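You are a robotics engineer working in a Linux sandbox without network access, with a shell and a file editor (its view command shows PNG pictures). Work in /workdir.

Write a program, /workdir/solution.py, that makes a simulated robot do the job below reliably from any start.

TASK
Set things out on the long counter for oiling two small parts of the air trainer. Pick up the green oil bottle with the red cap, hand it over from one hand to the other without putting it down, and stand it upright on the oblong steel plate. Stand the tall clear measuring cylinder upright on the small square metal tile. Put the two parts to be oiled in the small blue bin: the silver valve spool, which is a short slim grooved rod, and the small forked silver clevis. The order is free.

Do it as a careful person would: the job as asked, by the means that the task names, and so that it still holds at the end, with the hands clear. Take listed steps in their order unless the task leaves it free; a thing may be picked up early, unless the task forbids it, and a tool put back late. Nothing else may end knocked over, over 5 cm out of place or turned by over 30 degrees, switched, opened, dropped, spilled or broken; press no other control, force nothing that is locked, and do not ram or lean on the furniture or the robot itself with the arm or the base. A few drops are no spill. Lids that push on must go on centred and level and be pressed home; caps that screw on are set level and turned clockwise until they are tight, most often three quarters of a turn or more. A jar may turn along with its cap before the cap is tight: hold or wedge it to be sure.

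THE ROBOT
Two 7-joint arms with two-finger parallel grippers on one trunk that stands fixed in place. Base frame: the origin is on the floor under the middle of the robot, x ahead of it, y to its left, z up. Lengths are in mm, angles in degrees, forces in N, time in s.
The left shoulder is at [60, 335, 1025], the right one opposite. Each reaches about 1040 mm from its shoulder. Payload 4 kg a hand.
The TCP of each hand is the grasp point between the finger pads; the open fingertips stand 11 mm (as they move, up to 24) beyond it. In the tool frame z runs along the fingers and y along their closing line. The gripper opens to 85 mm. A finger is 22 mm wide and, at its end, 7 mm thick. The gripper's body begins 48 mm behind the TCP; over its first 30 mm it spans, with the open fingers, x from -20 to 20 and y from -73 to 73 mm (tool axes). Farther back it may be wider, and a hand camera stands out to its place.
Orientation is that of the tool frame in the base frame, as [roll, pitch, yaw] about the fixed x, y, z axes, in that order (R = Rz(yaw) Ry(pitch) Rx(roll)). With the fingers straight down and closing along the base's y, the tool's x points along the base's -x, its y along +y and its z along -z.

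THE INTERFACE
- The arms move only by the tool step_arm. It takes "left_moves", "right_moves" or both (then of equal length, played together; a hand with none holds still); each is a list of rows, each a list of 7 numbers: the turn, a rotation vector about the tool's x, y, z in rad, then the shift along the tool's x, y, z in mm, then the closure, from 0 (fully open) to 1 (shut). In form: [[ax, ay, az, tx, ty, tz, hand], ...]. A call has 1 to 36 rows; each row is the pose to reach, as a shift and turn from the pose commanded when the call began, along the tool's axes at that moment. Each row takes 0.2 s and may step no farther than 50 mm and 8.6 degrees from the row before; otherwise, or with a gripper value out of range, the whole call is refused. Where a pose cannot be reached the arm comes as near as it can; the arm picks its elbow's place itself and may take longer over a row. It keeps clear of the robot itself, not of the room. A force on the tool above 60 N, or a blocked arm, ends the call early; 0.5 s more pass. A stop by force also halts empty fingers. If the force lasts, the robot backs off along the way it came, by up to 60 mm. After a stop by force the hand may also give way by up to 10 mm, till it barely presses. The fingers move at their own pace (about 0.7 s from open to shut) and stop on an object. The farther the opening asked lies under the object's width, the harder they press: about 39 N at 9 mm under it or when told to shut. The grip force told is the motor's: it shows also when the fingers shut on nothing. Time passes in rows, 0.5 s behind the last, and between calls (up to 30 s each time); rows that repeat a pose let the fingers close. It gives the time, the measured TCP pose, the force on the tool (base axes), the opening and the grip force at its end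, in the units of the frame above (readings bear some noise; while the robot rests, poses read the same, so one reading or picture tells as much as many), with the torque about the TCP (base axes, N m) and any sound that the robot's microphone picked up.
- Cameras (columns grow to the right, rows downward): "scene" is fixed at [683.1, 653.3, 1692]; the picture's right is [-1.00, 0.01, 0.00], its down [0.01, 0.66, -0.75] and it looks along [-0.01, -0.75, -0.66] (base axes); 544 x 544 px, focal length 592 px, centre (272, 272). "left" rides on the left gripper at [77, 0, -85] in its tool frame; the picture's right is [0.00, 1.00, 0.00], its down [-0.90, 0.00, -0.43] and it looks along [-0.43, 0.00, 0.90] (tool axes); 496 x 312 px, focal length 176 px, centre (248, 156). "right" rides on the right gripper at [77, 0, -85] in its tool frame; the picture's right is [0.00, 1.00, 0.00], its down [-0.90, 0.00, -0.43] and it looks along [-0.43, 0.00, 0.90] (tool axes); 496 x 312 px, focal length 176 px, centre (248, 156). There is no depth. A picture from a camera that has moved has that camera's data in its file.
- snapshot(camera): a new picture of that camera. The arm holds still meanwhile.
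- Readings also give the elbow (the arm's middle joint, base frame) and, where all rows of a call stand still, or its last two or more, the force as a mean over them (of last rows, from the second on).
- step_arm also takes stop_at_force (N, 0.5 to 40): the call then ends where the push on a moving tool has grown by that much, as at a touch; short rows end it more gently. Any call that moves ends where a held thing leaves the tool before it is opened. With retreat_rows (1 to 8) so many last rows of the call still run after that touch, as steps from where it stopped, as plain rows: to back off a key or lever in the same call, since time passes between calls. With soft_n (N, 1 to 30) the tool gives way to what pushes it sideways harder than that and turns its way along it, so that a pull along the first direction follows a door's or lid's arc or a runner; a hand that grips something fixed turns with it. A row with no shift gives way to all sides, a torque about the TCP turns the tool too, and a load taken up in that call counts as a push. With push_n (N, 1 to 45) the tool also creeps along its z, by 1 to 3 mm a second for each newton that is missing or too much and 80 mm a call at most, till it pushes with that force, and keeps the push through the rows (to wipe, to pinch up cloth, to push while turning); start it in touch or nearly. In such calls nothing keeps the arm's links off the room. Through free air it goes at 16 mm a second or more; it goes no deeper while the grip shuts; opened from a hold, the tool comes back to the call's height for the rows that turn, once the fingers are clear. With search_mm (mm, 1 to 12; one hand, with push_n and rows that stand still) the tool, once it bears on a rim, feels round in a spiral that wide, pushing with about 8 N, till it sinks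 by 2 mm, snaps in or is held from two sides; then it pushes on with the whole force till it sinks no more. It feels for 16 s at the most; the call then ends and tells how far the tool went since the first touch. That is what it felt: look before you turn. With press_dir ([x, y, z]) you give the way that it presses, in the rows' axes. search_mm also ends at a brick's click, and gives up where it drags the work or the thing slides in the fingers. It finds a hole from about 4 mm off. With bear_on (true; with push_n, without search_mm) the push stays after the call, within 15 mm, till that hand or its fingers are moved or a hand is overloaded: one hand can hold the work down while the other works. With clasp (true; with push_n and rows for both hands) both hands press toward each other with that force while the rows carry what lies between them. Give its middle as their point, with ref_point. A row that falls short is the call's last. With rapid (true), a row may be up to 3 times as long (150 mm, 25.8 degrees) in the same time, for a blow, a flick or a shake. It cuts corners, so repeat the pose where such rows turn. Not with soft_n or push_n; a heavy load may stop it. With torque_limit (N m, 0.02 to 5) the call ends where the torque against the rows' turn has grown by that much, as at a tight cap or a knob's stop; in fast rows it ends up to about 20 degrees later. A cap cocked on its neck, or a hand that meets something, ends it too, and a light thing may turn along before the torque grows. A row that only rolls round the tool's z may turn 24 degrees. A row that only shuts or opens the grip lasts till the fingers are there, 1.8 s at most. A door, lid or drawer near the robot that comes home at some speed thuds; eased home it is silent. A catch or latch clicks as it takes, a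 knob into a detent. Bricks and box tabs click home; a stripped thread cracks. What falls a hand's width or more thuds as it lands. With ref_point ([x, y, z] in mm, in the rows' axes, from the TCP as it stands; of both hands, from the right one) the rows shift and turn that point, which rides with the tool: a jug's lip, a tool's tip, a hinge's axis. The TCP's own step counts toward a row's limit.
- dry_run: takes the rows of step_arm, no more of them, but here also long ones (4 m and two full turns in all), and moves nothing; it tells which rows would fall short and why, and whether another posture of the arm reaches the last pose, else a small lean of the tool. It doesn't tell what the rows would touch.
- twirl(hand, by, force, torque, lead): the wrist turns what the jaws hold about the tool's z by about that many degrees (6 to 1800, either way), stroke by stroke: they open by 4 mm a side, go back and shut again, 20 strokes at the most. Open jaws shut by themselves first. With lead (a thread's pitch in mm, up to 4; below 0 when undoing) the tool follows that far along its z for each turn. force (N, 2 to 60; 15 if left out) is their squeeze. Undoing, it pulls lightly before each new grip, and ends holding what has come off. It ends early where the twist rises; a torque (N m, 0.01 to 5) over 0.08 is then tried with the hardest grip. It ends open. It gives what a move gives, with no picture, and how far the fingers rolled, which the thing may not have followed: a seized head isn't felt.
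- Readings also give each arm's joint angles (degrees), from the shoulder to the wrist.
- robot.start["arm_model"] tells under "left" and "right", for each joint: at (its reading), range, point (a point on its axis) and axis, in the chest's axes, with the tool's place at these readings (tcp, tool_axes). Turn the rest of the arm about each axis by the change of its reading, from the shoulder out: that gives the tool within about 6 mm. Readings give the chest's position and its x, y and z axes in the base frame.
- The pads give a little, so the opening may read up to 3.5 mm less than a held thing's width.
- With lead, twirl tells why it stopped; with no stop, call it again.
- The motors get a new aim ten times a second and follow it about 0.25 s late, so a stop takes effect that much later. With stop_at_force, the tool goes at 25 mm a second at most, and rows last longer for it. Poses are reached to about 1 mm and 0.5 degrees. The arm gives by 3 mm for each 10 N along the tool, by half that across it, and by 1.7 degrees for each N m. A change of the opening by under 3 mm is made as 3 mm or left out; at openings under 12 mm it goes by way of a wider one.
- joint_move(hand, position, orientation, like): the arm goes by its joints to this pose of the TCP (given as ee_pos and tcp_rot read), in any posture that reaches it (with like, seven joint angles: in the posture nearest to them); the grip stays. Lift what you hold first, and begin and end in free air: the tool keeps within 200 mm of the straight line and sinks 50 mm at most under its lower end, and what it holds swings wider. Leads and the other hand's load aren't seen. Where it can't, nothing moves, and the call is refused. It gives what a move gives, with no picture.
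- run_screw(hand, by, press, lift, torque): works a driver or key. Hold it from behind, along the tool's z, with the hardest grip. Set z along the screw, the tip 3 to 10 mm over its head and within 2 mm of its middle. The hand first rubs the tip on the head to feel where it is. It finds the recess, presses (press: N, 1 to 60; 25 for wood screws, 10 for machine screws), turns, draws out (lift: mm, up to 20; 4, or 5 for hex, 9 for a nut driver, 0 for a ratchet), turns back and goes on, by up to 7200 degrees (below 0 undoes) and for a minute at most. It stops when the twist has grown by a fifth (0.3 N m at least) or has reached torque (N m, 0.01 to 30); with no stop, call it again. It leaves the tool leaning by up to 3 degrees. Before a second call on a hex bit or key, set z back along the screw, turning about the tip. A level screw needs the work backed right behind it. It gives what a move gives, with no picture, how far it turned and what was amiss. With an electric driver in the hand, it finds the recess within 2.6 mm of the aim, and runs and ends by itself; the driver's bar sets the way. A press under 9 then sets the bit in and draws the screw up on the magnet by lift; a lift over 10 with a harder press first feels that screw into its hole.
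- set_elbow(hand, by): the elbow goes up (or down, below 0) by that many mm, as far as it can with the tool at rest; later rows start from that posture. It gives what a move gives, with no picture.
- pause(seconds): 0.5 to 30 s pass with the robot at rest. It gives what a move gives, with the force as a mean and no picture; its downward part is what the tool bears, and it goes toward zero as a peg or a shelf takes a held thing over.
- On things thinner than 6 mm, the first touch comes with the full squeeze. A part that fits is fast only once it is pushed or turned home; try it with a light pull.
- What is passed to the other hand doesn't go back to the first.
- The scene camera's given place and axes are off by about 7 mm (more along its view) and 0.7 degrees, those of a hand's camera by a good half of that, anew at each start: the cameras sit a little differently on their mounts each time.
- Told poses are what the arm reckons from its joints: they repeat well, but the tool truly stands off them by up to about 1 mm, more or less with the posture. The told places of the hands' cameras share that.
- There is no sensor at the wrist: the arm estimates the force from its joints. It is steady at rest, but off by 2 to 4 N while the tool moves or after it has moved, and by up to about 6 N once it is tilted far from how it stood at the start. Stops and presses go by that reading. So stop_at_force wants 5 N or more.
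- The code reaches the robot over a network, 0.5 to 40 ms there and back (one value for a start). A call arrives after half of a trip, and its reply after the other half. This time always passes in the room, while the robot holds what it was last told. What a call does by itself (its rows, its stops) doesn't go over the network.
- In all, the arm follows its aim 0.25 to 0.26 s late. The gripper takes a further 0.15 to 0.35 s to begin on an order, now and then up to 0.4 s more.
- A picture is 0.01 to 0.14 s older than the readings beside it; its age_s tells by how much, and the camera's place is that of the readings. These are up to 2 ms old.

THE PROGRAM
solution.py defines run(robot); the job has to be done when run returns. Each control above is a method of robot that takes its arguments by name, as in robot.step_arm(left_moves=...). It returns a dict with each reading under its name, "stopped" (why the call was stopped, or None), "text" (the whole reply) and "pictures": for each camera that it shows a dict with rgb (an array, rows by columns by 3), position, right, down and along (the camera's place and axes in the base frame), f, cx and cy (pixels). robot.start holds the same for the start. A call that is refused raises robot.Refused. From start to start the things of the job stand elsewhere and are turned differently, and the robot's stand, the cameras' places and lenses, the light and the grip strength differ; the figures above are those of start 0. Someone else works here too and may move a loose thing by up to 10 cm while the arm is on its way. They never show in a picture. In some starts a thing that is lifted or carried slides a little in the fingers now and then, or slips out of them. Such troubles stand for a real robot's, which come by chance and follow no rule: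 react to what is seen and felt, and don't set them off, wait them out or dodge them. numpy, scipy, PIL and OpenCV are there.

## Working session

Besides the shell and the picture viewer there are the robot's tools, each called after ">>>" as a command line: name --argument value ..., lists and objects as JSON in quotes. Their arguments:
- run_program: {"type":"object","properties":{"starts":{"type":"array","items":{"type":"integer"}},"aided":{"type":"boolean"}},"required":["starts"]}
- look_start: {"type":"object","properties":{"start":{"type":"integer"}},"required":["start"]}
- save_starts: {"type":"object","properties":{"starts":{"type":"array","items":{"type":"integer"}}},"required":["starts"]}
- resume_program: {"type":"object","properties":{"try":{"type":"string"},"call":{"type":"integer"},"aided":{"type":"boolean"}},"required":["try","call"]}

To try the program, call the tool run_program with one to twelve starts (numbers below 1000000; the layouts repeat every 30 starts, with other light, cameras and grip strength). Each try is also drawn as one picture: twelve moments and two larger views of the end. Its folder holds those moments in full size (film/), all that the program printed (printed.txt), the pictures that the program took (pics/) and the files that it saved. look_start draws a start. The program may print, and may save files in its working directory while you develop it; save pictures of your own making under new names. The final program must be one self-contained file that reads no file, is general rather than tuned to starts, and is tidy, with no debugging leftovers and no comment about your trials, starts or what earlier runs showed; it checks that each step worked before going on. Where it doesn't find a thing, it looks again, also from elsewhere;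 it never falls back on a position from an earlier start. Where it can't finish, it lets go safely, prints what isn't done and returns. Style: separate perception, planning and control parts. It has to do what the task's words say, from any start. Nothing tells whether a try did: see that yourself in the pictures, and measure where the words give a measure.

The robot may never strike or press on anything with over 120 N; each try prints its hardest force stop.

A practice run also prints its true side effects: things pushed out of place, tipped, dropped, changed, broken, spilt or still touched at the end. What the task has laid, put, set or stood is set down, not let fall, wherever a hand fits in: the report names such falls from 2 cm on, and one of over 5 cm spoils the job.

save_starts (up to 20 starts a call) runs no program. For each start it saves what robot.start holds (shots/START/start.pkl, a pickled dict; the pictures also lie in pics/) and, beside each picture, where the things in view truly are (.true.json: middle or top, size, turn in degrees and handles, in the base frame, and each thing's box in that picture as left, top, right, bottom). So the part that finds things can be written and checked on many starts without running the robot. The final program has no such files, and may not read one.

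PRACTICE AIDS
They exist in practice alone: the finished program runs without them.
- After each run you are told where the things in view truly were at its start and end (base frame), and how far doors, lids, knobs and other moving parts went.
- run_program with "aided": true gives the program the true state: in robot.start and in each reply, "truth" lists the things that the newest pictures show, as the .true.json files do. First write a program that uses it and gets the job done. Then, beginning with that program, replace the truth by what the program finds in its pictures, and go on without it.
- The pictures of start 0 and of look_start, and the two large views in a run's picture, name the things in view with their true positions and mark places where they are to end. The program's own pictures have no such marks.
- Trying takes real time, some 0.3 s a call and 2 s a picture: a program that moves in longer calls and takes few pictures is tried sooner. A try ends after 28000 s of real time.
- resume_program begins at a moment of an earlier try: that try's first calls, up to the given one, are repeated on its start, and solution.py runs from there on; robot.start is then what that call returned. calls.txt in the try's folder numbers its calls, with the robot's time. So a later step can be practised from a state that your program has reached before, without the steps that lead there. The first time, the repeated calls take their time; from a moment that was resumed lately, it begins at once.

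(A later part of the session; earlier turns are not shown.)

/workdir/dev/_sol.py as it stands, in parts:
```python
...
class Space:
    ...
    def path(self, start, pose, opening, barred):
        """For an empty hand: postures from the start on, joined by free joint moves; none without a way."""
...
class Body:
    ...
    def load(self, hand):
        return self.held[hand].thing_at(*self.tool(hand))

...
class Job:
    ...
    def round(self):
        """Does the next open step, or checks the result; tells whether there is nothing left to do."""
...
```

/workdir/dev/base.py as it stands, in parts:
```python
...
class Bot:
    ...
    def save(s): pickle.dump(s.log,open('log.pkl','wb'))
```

```bash
cd /workdir; ls; ls runs | tail -15; cmp solution.py dev/final_v1.py && echo same; wc -l solution.py
```

```text
dev
hands
pics
runs
shots
solution.py
start0
030_start139
030_start172
030_start174
030_start176
030_start178
031_start200
031_start201
031_start202
031_start203
031_start204
031_start205
031_start206
031_start207
031_start208
031_start209
same
2111 solution.py
```

View /workdir/runs/031_start207/film.png

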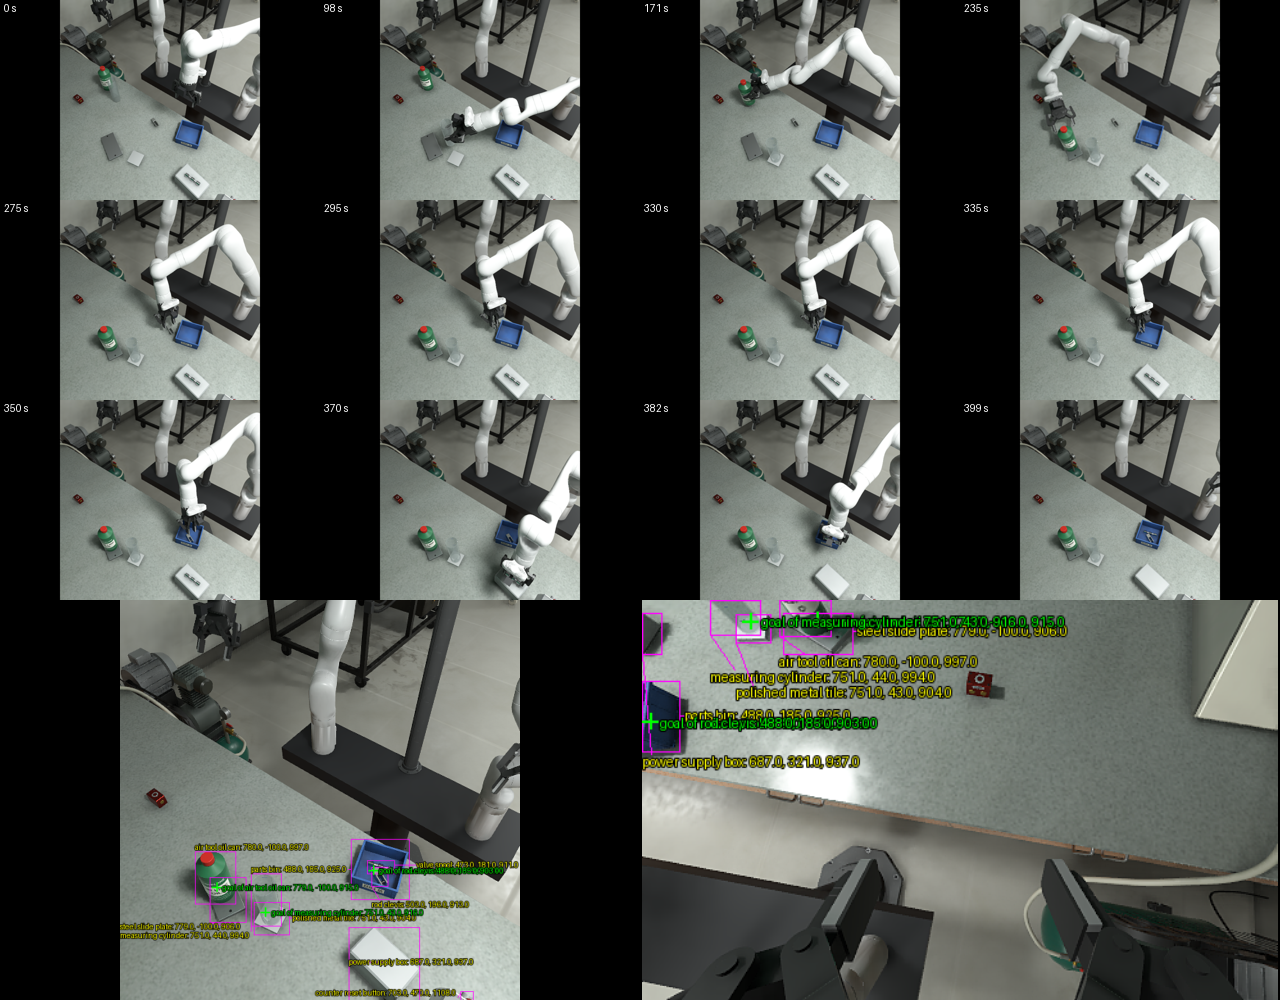

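View /workdir/runs/031_start208/film.png

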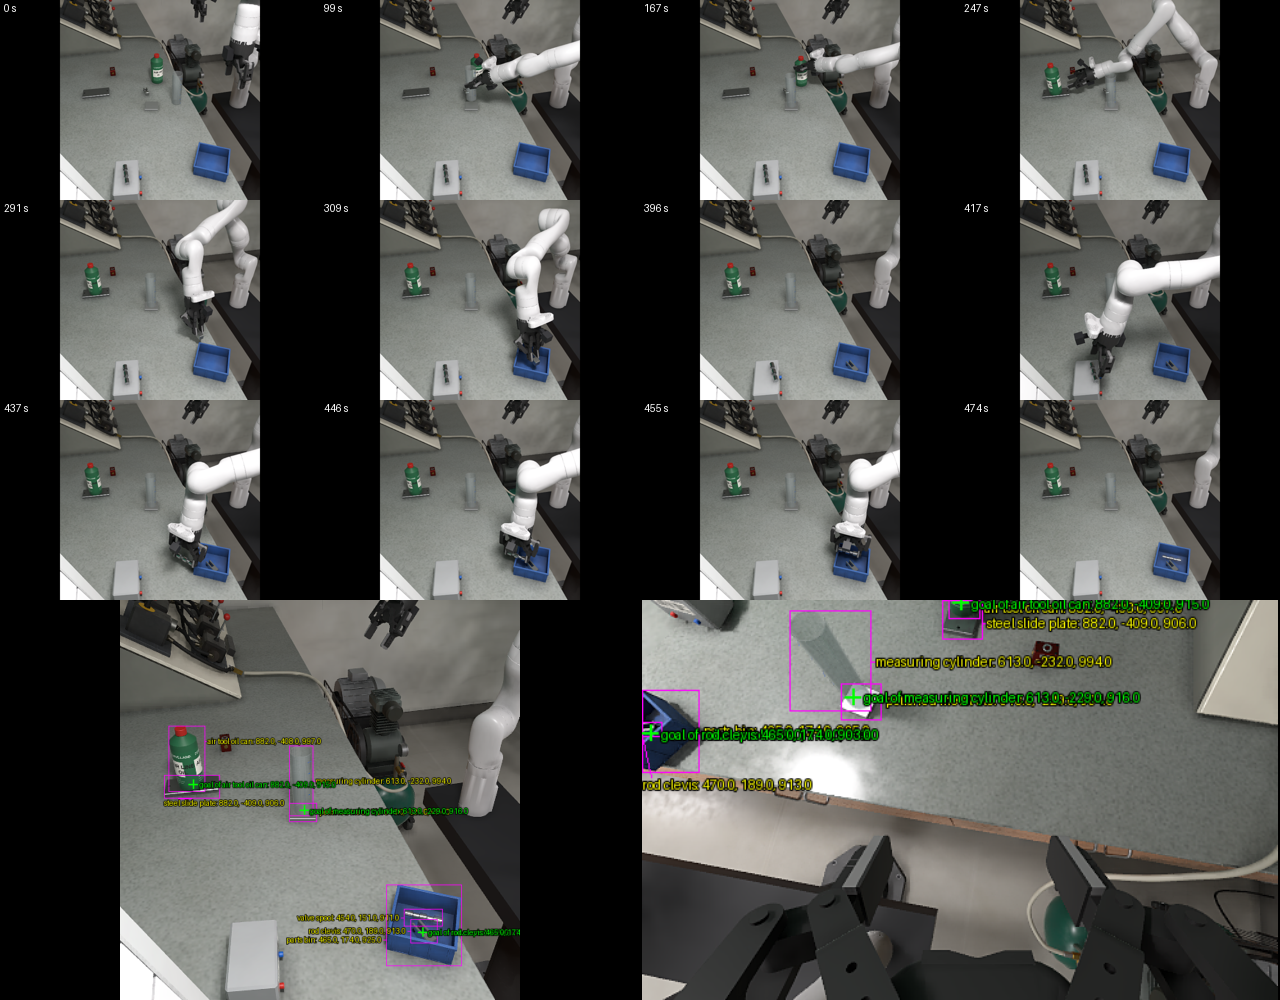

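```bash
cd /workdir/runs; for s in 200 201 202 203 204 205 206 207 208 209; do echo "== $s"; cat 031_start$s/printed.txt | cut -c1-200; done; ls 031_start208; head -5 031_start208/calls.txt | cut -c1-400; wc -l 031_start208/calls.txt
```

```text
== 200
== 201
== 202
== 203
== 204
== 205
Planning anew: the load has slid too far in the left hand.
== 206
== 207
Planning anew: the load has slid too far in the left hand.
Planning anew: the clevis isn't where it was.
Planning anew: the bin has moved, so the clevis may hang lower than reckoned.
== 208
Planning anew: the load has slid too far in the left hand.
Planning anew: the left hand has no hold of the spool.
== 209
calls.txt
film
film.png
pics
printed.txt
solution.py
1 9.5 s joint_move
2 9.5 s snapshot
3 11.3 s joint_move
4 11.3 s snapshot
5 14.8 s joint_move
401 031_start208/calls.txt
```

```bash
cd /workdir; grep -n "^def \|^class \|    def " solution.py | sed -n 1,220p | cut -c1-130
```

```text
56:def level(heading):
62:def heading_of(vector):
66:def wrap(angle, period=360.0):
70:def length(vectors):
74:def unit(vectors):
78:def grid(*ranges):
82:def turn_about(axis, degrees):
88:def tool_axes(heading, pitch):
96:def pose_of(position, axes):
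101:def pose_change(start, goal):
105:def radius_at(name, height):
110:class Thing:
122:    def yaw(self):
126:    def standing(self):
130:    def lying(self):
134:    def size(self):
139:    def foot(self):
143:    def top(self):
147:    def seat(self):
151:    def gap_to(self, places):
160:def upright(name, place, surface):
165:def come_to_rest(thing, surface):
171:def support_of(thing, things):
178:def trainer_side(things):
194:def blur(image, sigma):
198:def sample(image, columns, rows):
203:class View:
206:    def __init__(self, camera, picture, balls):
216:    def remount(self, error):
223:    def pixels(self, x, y, z):
228:    def project(self, points):
233:    def on_counter(self, columns, rows):
237:    def cover(self, groups):
248:    def free(self):
258:    def grey(self):
262:    def tints(self):
271:    def edges(self, scale):
287:def grain_map(view, places):
297:def grain_matches(first, second, places, reach):
313:def calibrate(views):
317:    def remount(scaled):
323:    def misfit(scaled):
346:def halo_round(long, wide):
352:def square(half):
357:class Block:
362:    def __init__(self, size, spacing, lines=()):
377:    def outline(self, eyes):
383:class Round:
391:    def __init__(self, height, spacing, sides, rings, core):
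407:    def outline(self, eyes):
442:def shape_of(thing):
446:def frames_of(shape, centres, axes, view):
452:def outline_points(thing, view):
472:class Fit:
479:    def __bool__(self):
483:    def sure(self):
487:    def weight(self):
492:def mouth_of(box):
497:class Matcher:
500:    def __init__(self, guess, views, things, support):
517:    def evidence(self, view, edges, looks, centres, axes):
536:    def cues(self, centres, axes, maps):
551:    def rate(self, centres, axes, maps):
564:    def fit(self, thing):
568:    def shown_within(self, distance, thing):
573:    def occupied(self, thing):
577:    def outlined(self, thing):
581:    def refine(self, centre, axis, shifts=np.eye(3)[:2]):
596:    def busiest(self, places):
606:    def search(self, places):
622:def postures(name):
630:def search(guess, views, things, reach=np.inf):
665:def clearly_better(new, old):
671:def seen_in_hand(vessel, closing_line, views):
673:    def slid(fit):
683:class World:
686:    def __init__(self):
692:    def view(self, camera, picture, balls):
697:    def best_real(self, fits):
699:        def refuted(thing):
704:    def find(self, names, views):
716:    def follow(self, name, views, loads):
738:    def update(self, views, loads, heeded):
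747:    def forget(self, name):
751:    def confirm(self, name):
774:def fingertip(opening):
779:def pad_balls(opening):
785:def hand_balls(opening):
794:def carried(balls, position, axes):
800:class Arm:
803:    def __init__(self, model, chest):
815:    def forward(self, joints):
826:    def inverse(self, pose, flip=False):
843:    def slack(self, joints):
849:    def follow(self, joints, poses):
864:    def moment(self, joints, weight):
871:    def balls(self, joints, opening, load=None):
908:def prisms_of(thing):
922:def prism_gap(balls, prism):
933:def prisms_gap(balls, prisms):
937:def ball_gap(these, those):
943:def between(start, goal, step, turn=4.0):
949:class Space:
952:    def __init__(self, arm, things, other=None, blind=False, leeway=0.0):
961:    def outward(self, place):
964:    def gaps(self, joints, opening, load=None, touch=()):
976:    def ground_gap(self, places, but=()):
981:    def rate(self, poses, opening, load=None, touch=(), ample=AMPLE_MARGIN):
997:    def spare_room(self, joints, opening, load, margin):
1006:    def way_points(self, start, goal):
1021:    def passable(self, a, b, opening):
1025:    def halts(self, a, b):
1035:    def legs(self, start, pose, opening, barred, wary):
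1048:    def path(self, start, pose, opening, barred):
1080:    def routes(self, start, goal, grip):
1102:    def haul(self, joints, start, goal, grip, support):
1133:    def stage(self, poses, grip):
1168:class Grip:
1180:    def opening(self):
1185:    def lift(self):
1189:    def carry_heights(self):
1194:    def upright_pitch(self):
1199:    def height(self):
1204:    def precarious(self):
1208:    def endwise(self):
1212:    def balls(self):
1229:    def ends_at(self, poses):
1234:    def hang(self, pitch):
1239:    def hovering(self, pose):
1243:    def poses(self, centre, headings, pitch):
1249:    def thing_at(self, position, axes):
1253:    def holding(self, centre, position, axes):
1258:def vessel_grip(name, height, pitch):
1265:def part_grip(name, endwise, pitch, play, ahead, tip_gap):
1283:def toppling_grip(name, pitch, play):
1289:def backed_off(poses, distance):
1294:def raised(poses, height):
1299:class Choice:
1309:    def __bool__(self):
1312:    def adapted_to(self, grip):
1318:def best(choices):
1322:def jointly(*scores):
1327:def in_place(name, things, slack=1.0):
1340:class Planner:
1350:    def having(self, *things):
1353:    def space(self, hand, without=None, other=None):
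1357:    def hands_for(self, name):
1360:    def shunned(self, hand, poses):
1364:    def draw(self, hand, thing):
1370:    def choose(self, hand, grip, thing, poses, merits=0.0, other=None):
1387:    def stand(self, hand, grip, thing, heading=None, other=None):
1393:    def on_goal(self, name, along=0.0):
1397:    def onto_goal(self, hand, grip, heading=None):
1408:    def bin_poses(self, hand, grip):
1430:    def room_for_spool(self):
1439:    def into_bin(self, hand, grip, heading=None):
1455:    def put_aside(self, hand, grip, pose):
1474:    def part_transfer(self, name):
1477:    def part_transfer_with(self, name, play, shifts, tip_gaps, leeway):
1494:    def vessel_transfer(self, name, aside=None):
1505:    def bottle_transfer(self):
1518:    def righting(self, name):
1528:    def transfer(self, name):
1535:    def detour(self, side, start, goal):
1543:    def meeting(self, take, start):
1575:    def take_over(self, hand, held, bottle, other):
1589:    def best_order(self, names):
1593:        def steps(order):
1600:        def rating(order):
1607:    def making_way(self, name):
1626:    def next_take(self, names):
1649:class Setback(Exception):
1653:class PoorHold(Setback):
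1657:class Body:
1660:    def __init__(self, robot):
1668:    def joints(self, hand):
1671:    def opening(self, hand):
1674:    def tool(self, hand):
1678:    def pose(self, hand):
1681:    def load(self, hand):
1684:    def balls(self, hand, loaded=True):
1688:    def feels(self, hand, grip):
1693:    def call(self, control, **arguments):
1701:    def glide_through(self, hand, poses, feel=None):
1713:    def glide(self, hand, pose, step=12.0, feel=None):
1717:    def swing(self, hand, leg):
1722:    def set_opening(self, hand, opening):
1746:class Job:
1749:    def __init__(self, robot):
1759:    def planner(self):
1762:    def space(self, hand, blind=False):
1767:    def snap(self, camera):
1771:    def look(self, heeded=None):
1783:    def survey(self):
1805:    def check(self, hand, stopped=None):
1816:    def travel(self, hand, pose, blind=False, watch=None):
1835:    def park(self, hand):
1839:    def withdraw(self, hand):
1848:    def way(self, hand, aim, support):
1865:    def carry(self, hand, aim, support=None, fussy=True):
1883:    def fail(self, choice, how):
1889:    def grasp(self, choice, locate):
1894:        def aim():
1901:        def watch():
1930:    def pick_up(self, choice):
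1941:    def hand_over(self, take):
1962:    def set_down(self, choice):
1980:    def release(self, hand, surface, opening, way_out):
1988:    def stand_on_goal(self, hand):
1992:    def lay_in_bin(self, hand):
1995:        def aim(grip, start):
2011:    def put_aside(self, hand, place=None):
2013:        def aim(grip, start):
2019:    def insist(self, hand, action, *arguments):
2030:    def transfer(self, choice):
2043:    def undone(self):
2047:    def get_free(self):
2059:    def let_down(self, hand):
2069:    def round(self):
2091:    def do(self):
```

```bash
cd /workdir; sed -n 1646,2111p solution.py
```

```text
REFUSED = "was refused a move"


class Setback(Exception):
    """A step didn't work out; the job gets the hands free, looks again and plans anew."""


class PoorHold(Setback):
    """A load sits so badly in the hand that it has to be put down and taken again."""


class Body:
    """The two arms: their readings, their loads and their elementary moves."""

    def __init__(self, robot):
        self.robot = robot
        self.reading = robot.start
        chest = np.array(robot.start["chest position"])
        self.arms = {hand: Arm(robot.start["arm_model"][hand], chest) for hand in HANDS}
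        self.closure = dict.fromkeys(HANDS, 0.0)
        self.held = dict.fromkeys(HANDS)

    def joints(self, hand):
        return np.array(self.reading[f"{hand}_joint angles"])

    def opening(self, hand):
        return min(self.reading[f"{hand}_opening"], FULL_OPENING)

    def tool(self, hand):
        axes = Rotation.from_euler("xyz", self.reading[f"{hand}_tcp_rot"], degrees=True).as_matrix()
        return np.array(self.reading[f"{hand}_ee_pos"]), axes

    def pose(self, hand):
        return pose_of(*self.tool(hand))

    def load(self, hand):
        return self.held[hand].thing_at(*self.tool(hand))

    def balls(self, hand, loaded=True):
        load = self.held[hand] if loaded else None
        return np.vstack(self.arms[hand].balls(self.joints(hand), self.opening(hand), load))

    def feels(self, hand, grip):
        """Whether the fingers stand as they do round that grip's thing. A small part won't stay in a slack grip."""
        slack = grip.name in PARTS and self.reading[f"{hand}_grasp_force"] < SLACK_GRIP
        return -6 < self.opening(hand) - grip.width < 5 and not slack

    def call(self, control, **arguments):
        """Runs a control and gives the reason why it stopped early, if it did."""
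        try:
            self.reading = control(**arguments)
        except self.robot.Refused as refusal:
            return f"{REFUSED}: {refusal}"
        return self.reading["stopped"]

    def glide_through(self, hand, poses, feel=None):
        """Moves the tool through poses, one a row; with feel, only until it meets that force."""
        for first in range(0, len(poses), MOST_ROWS):
            some, (position, axes) = poses[first:first + MOST_ROWS], self.tool(hand)
            turns = Rotation.from_matrix(axes.T @ tool_axes(some[:, 3], some[:, 4])).as_rotvec()
            rows = np.column_stack([turns, (some[:, :3] - position) @ axes, np.full(len(some), self.closure[hand])])
            options = {"stop_at_force": feel} if feel else {}
            stopped = self.call(self.robot.step_arm, **{f"{hand}_moves": rows.tolist()}, **options)
            if stopped:
                return stopped
        return None

    def glide(self, hand, pose, step=12.0, feel=None):
        start = self.pose(hand)
        return self.glide_through(hand, between(start, start + pose_change(start, pose), step), feel)

    def swing(self, hand, leg):
        angles = Rotation.from_matrix(leg.axes).as_euler("xyz", degrees=True)
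        return self.call(self.robot.joint_move, hand=hand, position=leg.position.tolist(),
                         orientation=angles.tolist(), like=leg.joints.tolist())

    def set_opening(self, hand, opening):
        closure = float(np.clip(1 - opening / FULL_OPENING, 0, 1))
        if closure != self.closure[hand]:
            self.closure[hand] = closure
            self.call(self.robot.step_arm, **{f"{hand}_moves": [[0, 0, 0, 0, 0, 0, closure]] * 3})


# --------------------------------------------------------------------------
# Control: the job
# --------------------------------------------------------------------------

LOOKOUTS = (
    {"left": ((430, 150, 1250, 0, 65), (670, 130, 1220, -8, 55), (560, 10, 1210, -65, 62)),
     "right": ((430, -430, 1250, 0, 65), (620, -470, 1230, -10, 50), (580, -230, 1210, 65, 62))},
    {"left": ((470, 260, 1150, -20, 75), (770, 200, 1150, -5, 55), (700, -40, 1150, -30, 55)),
     "right": ((450, -150, 1150, 25, 75), (760, -300, 1150, 0, 55), (560, -600, 1150, -25, 70))},
)
MOST_ROUNDS = 30
MOST_STAGES = 45
MOST_LEGS = 15
TRIES = 3
DEEPEST_SINK = 60.0


class Job:
    """Does the four transfers, looking before, during and after each step."""

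    def __init__(self, robot):
        self.body = Body(robot)
        self.world = World()
        self.giver = None
        self.keeper = None
        self.failures = []
        self.ways_out = {}
        self.second_thoughts = 2

    @property
    def planner(self):
        return Planner(self.body.arms, self.world.things, self.giver, self.keeper, self.failures)

    def space(self, hand, blind=False):
        return Space(self.body.arms[hand], self.world.things, self.body.balls(OTHER[hand]), blind)

    # Looking

    def snap(self, camera):
        picture = self.body.robot.snapshot(camera=camera)["pictures"][camera]
        return self.world.view(camera, picture, np.vstack([self.body.balls(hand, loaded=False) for hand in HANDS]))

    def look(self, heeded=None):
        """Brings the things and the loads up to date, and tells whether a plan has to be made anew."""
        body, views = self.body, [self.snap(camera) for camera in CAMERAS]
        changed, loads = False, {}
        for hand, grip in body.held.items():
            if grip:
                load, (position, axes) = body.load(hand), body.tool(hand)
                loads[grip.name] = seen = seen_in_hand(load, axes[:, 1], views) if grip.name in PROFILES else load
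                if seen is not load:
                    body.held[hand], changed = grip.holding(seen.centre, position, axes), True
        return self.world.update(views, loads, heeded) or changed

    def survey(self):
        """Looks from several places for the things that aren't known, and from others if that isn't enough."""
        views = []
        for lookouts in LOOKOUTS:
            missing = [name for name in SIZES if name not in self.world.things]
            if not missing:
                return
            for hand in HANDS if self.world.things else ():
                with suppress(Setback):
                    self.park(hand)
            for hand in HANDS:
                self.body.set_opening(hand, FULL_OPENING)
                for pose in (*lookouts[hand], PARKED[hand]):
                    with suppress(Setback):
                        self.travel(hand, np.array(pose, float), blind=True)
                        views.append(self.snap(hand))
            views.append(self.snap("scene"))
            doubted = BYSTANDERS if lookouts is LOOKOUTS[-1] else ()
            self.world.find([name for name in SIZES if name in (*missing, *doubted)], views)

    # Moving

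    def check(self, hand, stopped=None):
        """Raises a setback if a hand has lost its load or a move was cut short."""
        for holder, grip in self.body.held.items():
            if grip and not self.body.feels(holder, grip):
                self.body.held[holder] = None
                opening = FULL_OPENING if grip.name in PROFILES else grip.width + BIN_PLAY
                self.ways_out.setdefault(holder, (opening, raised(self.body.pose(holder), 130)))
                raise Setback(f"the {holder} hand has no hold of the {grip.name}")
        if stopped:
            raise Setback(f"the {hand} hand {stopped}")

    def travel(self, hand, pose, blind=False, watch=None):
        """Takes an empty hand to a pose through free air; calls watch at the halts on the way."""
        body, barred, legs = self.body, [], []
        for _ in range(MOST_LEGS):
            legs = legs or self.space(hand, blind).legs(body.joints(hand), pose, body.opening(hand), barred, watch)
            if not legs:
                break
            leg = legs.pop(0)
            stopped = body.swing(hand, leg)
            if stopped and stopped.startswith(REFUSED):
                barred, legs = [*barred, leg.bound_for], []
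                continue
            self.check(hand, stopped)
            if not legs:
                return
            if watch and watch():
                legs = []
        raise Setback(f"the {hand} hand has no free way")

    def park(self, hand):
        if length(pose_change(self.body.pose(hand), PARKED[hand])) > 10:
            self.travel(hand, PARKED[hand])

    def withdraw(self, hand):
        """Opens a hand and takes it out by the way that was noted for it."""
        if hand in self.ways_out:
            opening, pose = self.ways_out.pop(hand)
            self.body.held[hand] = None
            self.body.set_opening(hand, opening)
            if self.body.glide(hand, pose):
                self.body.glide(hand, pose, 4.0, BUMP_FORCE)

    def way(self, hand, aim, support):
        """The choice of aim that the load can be hauled to, and the poses on the way there."""
        grip, start = self.body.held[hand], self.body.pose(hand)
        for _ in range(2 * TRIES):
            choice = (support is None or support in self.world.things) and aim(grip, start)
            if not choice:
                break
            goal = grip.hovering(choice.pose)
            on_the_way_down = np.array([*goal[:2], np.clip(start[2], choice.pose[2], goal[2]), *goal[3:]])
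            if length(pose_change(start, on_the_way_down)) < 4:
                return choice, ()
            poses = self.space(hand).haul(self.body.joints(hand), start, goal, grip, support)
            if poses is not None:
                return choice, poses
            self.failures.append((hand, choice.pose))
        raise Setback(f"the {hand} hand has no free way for the {grip.name}")

    def carry(self, hand, aim, support=None, fussy=True):
        """Takes a load in stages to just over the pose that aim chooses, and gives that choice."""
        body, poses = self.body, None
        for _ in range(MOST_STAGES):
            if self.look(support) or poses is None:
                if fussy and body.held[hand].precarious:
                    raise PoorHold(f"the load has slid too far in the {hand} hand")
                choice, poses = self.way(hand, aim, support)
            if not len(poses):
                if support and not self.world.confirm(support):
                    raise Setback(f"the {support} isn't seen from close by")
                return choice
            stage, poses = np.split(poses, [self.space(hand).stage(poses, choice.grip)])
            self.check(hand, body.glide_through(hand, stage))
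            if length((body.pose(hand) - stage[-1])[:3]) > 10:
                self.fail(choice, "falls short")
        raise Setback(f"the {hand} hand doesn't get there")

    def fail(self, choice, how):
        self.failures.append((choice.hand, choice.pose))
        raise Setback(f"the {choice.hand} hand {how} with the {choice.grip.name}")

    # Skills

    def grasp(self, choice, locate):
        """Comes up to a thing, correcting by what locate gives after each look, and shuts the fingers on it."""
        body, hand, grip = self.body, choice.hand, choice.grip
        planned, door = locate(), backed_off(choice.pose, APPROACH)

        def aim():
            thing = locate()
            turn = 0 if thing.standing else wrap(thing.yaw - planned.yaw, 180)
            if length(thing.centre - planned.centre) > 9 or abs(turn) > 12:
                raise Setback(f"the {grip.name} isn't where it was")
            return grip.poses(thing.centre, choice.pose[3] + turn, choice.pose[4])

        def watch():
            changed = self.look()
            aim()
            return changed

        body.set_opening(hand, grip.opening)
        try:
            self.travel(hand, door, watch=watch)
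        except Setback:
            self.failures.append((hand, choice.pose))
            raise
        for distance in (35, 0):
            self.look()
            pose = backed_off(aim(), distance)
            if grip.name in self.world.things and not self.world.confirm(grip.name):
                raise Setback(f"the {grip.name} isn't seen from close by")
            self.ways_out[hand] = grip.opening, door
            body.glide(hand, pose, 8.0, BUMP_FORCE)
            self.check(hand)
            if length((body.pose(hand) - pose)[:3]) > 4:
                self.fail(choice, "can't get at its place")
        body.set_opening(hand, grip.width + 5)
        body.set_opening(hand, grip.width - SQUEEZE)
        if not body.feels(hand, grip):
            if body.opening(hand) < grip.width - SQUEEZE + 3:
                self.world.forget(grip.name)
            self.fail(choice, "has missed its grip")
        body.held[hand] = grip.holding(locate().centre, *body.tool(hand))

    def pick_up(self, choice):
        hand, name = choice.hand, choice.grip.name
        self.park(OTHER[hand])
        self.grasp(choice, lambda: self.world.things[name])
        draw = self.planner.draw(hand, self.world.things[name])
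        del self.world.things[name], self.ways_out[hand]
        pose = self.body.pose(hand) + draw
        if length(draw) > 0:
            self.check(hand, self.body.glide(hand, pose, 4.0))
        self.check(hand, self.body.glide(hand, raised(pose, choice.grip.lift), 7.0))

    def hand_over(self, take):
        """The giver offers the bottle over the counter, and lets go once the other hand holds it."""
        body, giver, receiver = self.body, take.hand, OTHER[take.hand]
        self.giver = giver
        meeting = self.planner.meeting(take, body.pose(giver))
        if not meeting:
            self.fail(take, "finds no place to meet the other")
        self.carry(giver, lambda grip, _: meeting.adapted_to(grip))
        choice = self.planner.take_over(receiver, body.held[giver], body.load(giver), body.balls(giver, loaded=False))
        if not choice:
            self.fail(meeting, "leaves the other no room")
        self.grasp(choice, lambda: body.load(giver))
        del self.ways_out[receiver]
        self.ways_out[giver] = FULL_OPENING, backed_off(body.pose(giver), APPROACH)
        self.withdraw(giver)
        self.check(receiver)
        self.look()
        if body.load(receiver).foot < COUNTER + 3:
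            raise Setback("the bottle has sunk onto the counter")
        self.keeper = receiver

    def set_down(self, choice):
        """Sinks a load until it rests, lets go and backs off."""
        body, hand, pose = self.body, choice.hand, choice.pose.copy()
        surface = pose[2] - choice.grip.hang(pose[4])
        for _ in range(TRIES):
            before = body.pose(hand)[2]
            if before < pose[2] + 12 or not body.glide(hand, raised(pose, 11), 4.0, TOUCH_FORCE):
                body.glide(hand, raised(pose, -DEEPEST_SINK), 1.0, TOUCH_FORCE)
            self.check(hand)
            height = body.pose(hand)[2]
            if height > pose[2] + 4:
                self.look()
                pose[2] = surface + body.held[hand].hang(pose[4])
            borne_again = height > before - 1.5
            if height < pose[2] + (LEAST_SLIDE + 3 if borne_again else 4):
                return self.release(hand, surface, choice.grip.opening, backed_off(body.pose(hand), APPROACH))
        return self.fail(choice, "meets something on the way down")

    def release(self, hand, surface, opening, way_out):
        load = self.body.load(hand)
        self.ways_out[hand] = opening, way_out
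        self.withdraw(hand)
        self.world.things[load.name] = come_to_rest(load, surface)
        self.look()
        self.world.confirm(load.name)

    def stand_on_goal(self, hand):
        goal = GOALS[self.body.held[hand].name]
        self.set_down(self.carry(hand, lambda grip, start: self.planner.onto_goal(hand, grip, start[3]), goal))

    def lay_in_bin(self, hand):
        body, box = self.body, self.world.things.get("bin")

        def aim(grip, start):
            centre = body.load(hand).centre
            if self.world.things["bin"] is not box and self.world.things["bin"].gap_to(centre) > -10:
                body.held[hand] = grip.holding(centre - LEAST_SLIDE * UP, *body.tool(hand))
                raise PoorHold(f"the bin has moved, so the {grip.name} may hang lower than reckoned")
            return self.planner.into_bin(hand, grip, start[3])

        choice = self.carry(hand, aim, "bin")
        body.glide(hand, raised(choice.pose, -1), 3.0, TOUCH_FORCE)
        self.check(hand)
        floor = self.world.things["bin"].seat
        if body.pose(hand)[2] > max(choice.pose[2] + 4, floor + choice.grip.hang(choice.pose[4]) + 17):
            body.glide(hand, choice.grip.hovering(choice.pose), 8.0)
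            self.fail(choice, "meets something in the bin")
        self.release(hand, floor, choice.grip.width + BIN_PLAY, raised(choice.pose, OVER_BIN))

    def put_aside(self, hand, place=None):
        """Leaves a load on bare counter: at a place, or as near as can be."""
        def aim(grip, start):
            planner = self.planner
            return planner.stand(hand, grip, place, start[3]) if place else planner.put_aside(hand, grip, start)

        self.set_down(self.carry(hand, aim, fussy=False))

    def insist(self, hand, action, *arguments):
        """Does something with a load, and again after a setback while the hand still holds it."""
        for tries_left in reversed(range(TRIES)):
            try:
                return action(*arguments)
            except Setback as setback:
                if isinstance(setback, PoorHold) or not (tries_left and self.body.held[hand]):
                    raise
                print(f"Trying again: {setback}.")
                self.withdraw(OTHER[hand])

    def transfer(self, choice):
        hand, name = choice.hand, choice.grip.name
        self.pick_up(choice)
        if choice.aside:
            return self.put_aside(hand, choice.aside if choice.aside.standing else None)
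        if choice.leave.hand != hand:
            self.insist(hand, self.hand_over, choice)
            self.park(hand)
            hand = OTHER[hand]
        return self.insist(hand, self.lay_in_bin if name in PARTS else self.stand_on_goal, hand)

    # The whole

    def undone(self):
        things = self.world.things
        return [name for name in GOALS if not in_place(name, things) or (name == "bottle" and not self.keeper)]

    def get_free(self):
        """Leaves any load in a safe place and takes both hands out from among the things."""
        for hand in list(self.ways_out):
            self.withdraw(hand)
        for hand in HANDS:
            if self.body.held[hand]:
                try:
                    self.park(OTHER[hand])
                    self.insist(hand, self.put_aside, hand)
                except Setback:
                    self.let_down(hand)

    def let_down(self, hand):
        """Sinks a load straight down until it meets something, and lets go there."""
        body = self.body
        if body.held[hand]:
            pose = body.pose(hand)
            pose[2] = COUNTER + body.held[hand].hang(pose[4]) - 10
            body.glide(hand, pose, 2.0, TOUCH_FORCE)
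            self.ways_out[hand] = body.held[hand].opening, backed_off(body.pose(hand), APPROACH)
        self.withdraw(hand)

    def round(self):
        """Does the next open step, or checks the result; tells whether there is nothing left to do."""
        if any(name not in self.world.things for name in (*GOALS, *GOALS.values())):
            self.survey()
        names = [name for name in self.undone() if {name, GOALS[name]} <= set(self.world.things)]
        choice = names and self.planner.next_take(names)
        if choice:
            self.transfer(choice)
            return False
        undone = self.undone()
        for hand in HANDS:
            self.park(hand)
        self.look()
        for name in GOALS:
            self.world.confirm(name)
        if undone and self.second_thoughts:
            self.second_thoughts -= 1
            for name in undone:
                self.world.forget(name)
            return False
        return self.undone() == undone

    def do(self):
        for _ in range(MOST_ROUNDS):
            try:
                if self.round():
                    break
            except Setback as setback:
                print(f"Planning anew: {setback}.")
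                self.get_free()
                self.look()


def run(robot):
    job = Job(robot)
    try:
        job.do()
    except Exception as error:
        print(f"Giving up: {error!r}.")
        for hand in HANDS:
            job.let_down(hand)
    for name in job.undone():
        print(f"Not done: the {name} isn't known to be set out on or in the {GOALS[name]}.")
```

```bash
cd /workdir/runs; ls 031_start208/pics | grep png | wc -l; ls 031_start208/pics | grep png | tr '\n' ' ' | cut -c1-2500; echo; cat 031_start208/pics/$(ls 031_start208/pics | grep json | sed -n 20p) | cut -c1-600
```

```text
261
000_left.png 000_right.png 000_scene.png 003_left.png 005_left.png 008_left.png 010_left.png 013_right.png 015_right.png 018_right.png 020_right.png 021_scene.png 025_scene.png 026_left.png 027_right.png 029_scene.png 030_left.png 031_right.png 033_scene.png 034_left.png 035_right.png 037_scene.png 038_left.png 039_right.png 041_scene.png 042_left.png 043_right.png 049_scene.png 050_left.png 051_right.png 053_scene.png 054_left.png 055_right.png 057_scene.png 058_left.png 059_right.png 061_scene.png 062_left.png 063_right.png 069_scene.png 070_left.png 071_right.png 074_scene.png 075_left.png 076_right.png 078_scene.png 079_left.png 080_right.png 082_scene.png 083_left.png 084_right.png 086_scene.png 087_left.png 088_right.png 095_scene.png 096_left.png 097_right.png 099_scene.png 100_left.png 101_right.png 102_scene.png 103_left.png 104_right.png 109_scene.png 110_left.png 111_right.png 112_scene.png 113_left.png 114_right.png 116_scene.png 117_left.png 118_right.png 120_scene.png 121_left.png 122_right.png 127_scene.png 128_left.png 129_right.png 131_scene.png 132_left.png 133_right.png 135_scene.png 136_left.png 137_right.png 139_scene.png 140_left.png 141_right.png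 143_scene.png 144_left.png 145_right.png 147_scene.png 148_left.png 149_right.png 151_scene.png 152_left.png 153_right.png 155_scene.png 156_left.png 157_right.png 163_scene.png 164_left.png 165_right.png 169_scene.png 170_left.png 171_right.png 173_scene.png 174_left.png 175_right.png 177_scene.png 178_left.png 179_right.png 181_scene.png 182_left.png 183_right.png 185_scene.png 186_left.png 187_right.png 189_scene.png 190_left.png 191_right.png 193_scene.png 194_left.png 195_right.png 200_scene.png 201_left.png 202_right.png 205_scene.png 206_left.png 207_right.png 209_scene.png 210_left.png 211_right.png 213_scene.png 214_left.png 215_right.png 217_scene.png 218_left.png 219_right.png 224_scene.png 225_left.png 226_right.png 228_scene.png 229_left.png 230_right.png 232_scene.png 233_left.png 234_right.png 236_scene.png 237_left.png 238_right.png 240_scene.png 241_left.png 242_right.png 244_scene.png 245_left.png 246_right.png 248_scene.png 249_left.png 250_right.png 252_scene.png 253_left.png 254_right.png 256_scene.png 257_left.png 258_right.png 260_scene.png 261_left.png 262_right.png 264_scene.png 265_left.png 266_right.png 268_scene.png 269_left.png 270_right.png 274_scene.png 275_left.png 276_right.png 280_scene.png 281_left.png 282_right.png 284_scene.png 285_left.png 286_right.png 

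{"position": [472.7, -49.7, 1183.1], "right": [-0.6907, -0.722, -0.0409], "down": [-0.6251, 0.6245, -0.4681], "along": [0.3635, -0.2978, -0.8827], "f": 176.0, "cx": 248.0, "cy": 156.0, "age_s": 0.022}
```

```bash
cd /workdir/dev; cat > handovers.py <<'E'
import sys, glob, json, os, numpy as np
from PIL import Image, ImageDraw
runs=sorted(glob.glob('/workdir/runs/%s_start*'%sys.argv[1]))
tiles=[]
for r in runs:
    best=None
    for f in sorted(glob.glob(r+'/pics/*_scene.json')):
        n=int(os.path.basename(f).split('_')[0])
        l,rr=f'{r}/pics/{n+1:03d}_left.json',f'{r}/pics/{n+2:03d}_right.json'
        if not(os.path.exists(l) and os.path.exists(rr)): continue
        def tcp(p):
            c=json.load(open(p)); R,D,A=(np.array(c[k]) for k in('right','down','along'))
            x=-0.90*D-0.43*A; z=-0.43*D+0.90*A
            return np.array(c['position'])-77*x+85*z
        a,b=tcp(l),tcp(rr); d=np.linalg.norm(a-b)
        if best is None or d<best[0]: best=(d,n,a,b)
    d,n,a,b=best
    print(os.path.basename(r),n,round(d),a.round(),b.round())
    im=Image.open(f'{r}/pics/{n:03d}_scene.png').convert('RGB').resize((320,320))
    ImageDraw.Draw(im).text((4,4),os.path.basename(r),fill=(255,255,0))
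    tiles.append(im)
W=4; H=(len(tiles)+W-1)//W
out=Image.new('RGB',(320*W,320*H))
for i,t in enumerate(tiles): out.paste(t,(320*(i%W),320*(i//W)))
out.save('/workdir/dev/handovers.png')
E
python3 handovers.py 031
```

```text
031_start200 98 53 [703. -87. 998.] [ 699. -119. 1039.]
031_start201 137 71 [ 618. -275. 1048.] [ 639. -302.  986.]
031_start202 128 54 [ 580. -359. 1038.] [ 559. -385.  996.]
031_start203 72 55 [ 732. -158.  996.] [ 758. -180. 1039.]
031_start204 72 54 [ 640. -299. 1039.] [ 626. -330.  997.]
031_start205 159 53 [ 580. -360. 1038.] [ 567. -391.  996.]
031_start206 149 54 [ 587. -269.  998.] [ 580. -301. 1039.]
031_start207 170 55 [ 640. -239. 1038.] [ 628. -272.  996.]
031_start208 155 80 [ 521. -421. 1070.] [ 513. -453.  997.]
031_start209 150 56 [ 580. -326.  995.] [ 579. -362. 1039.]
```

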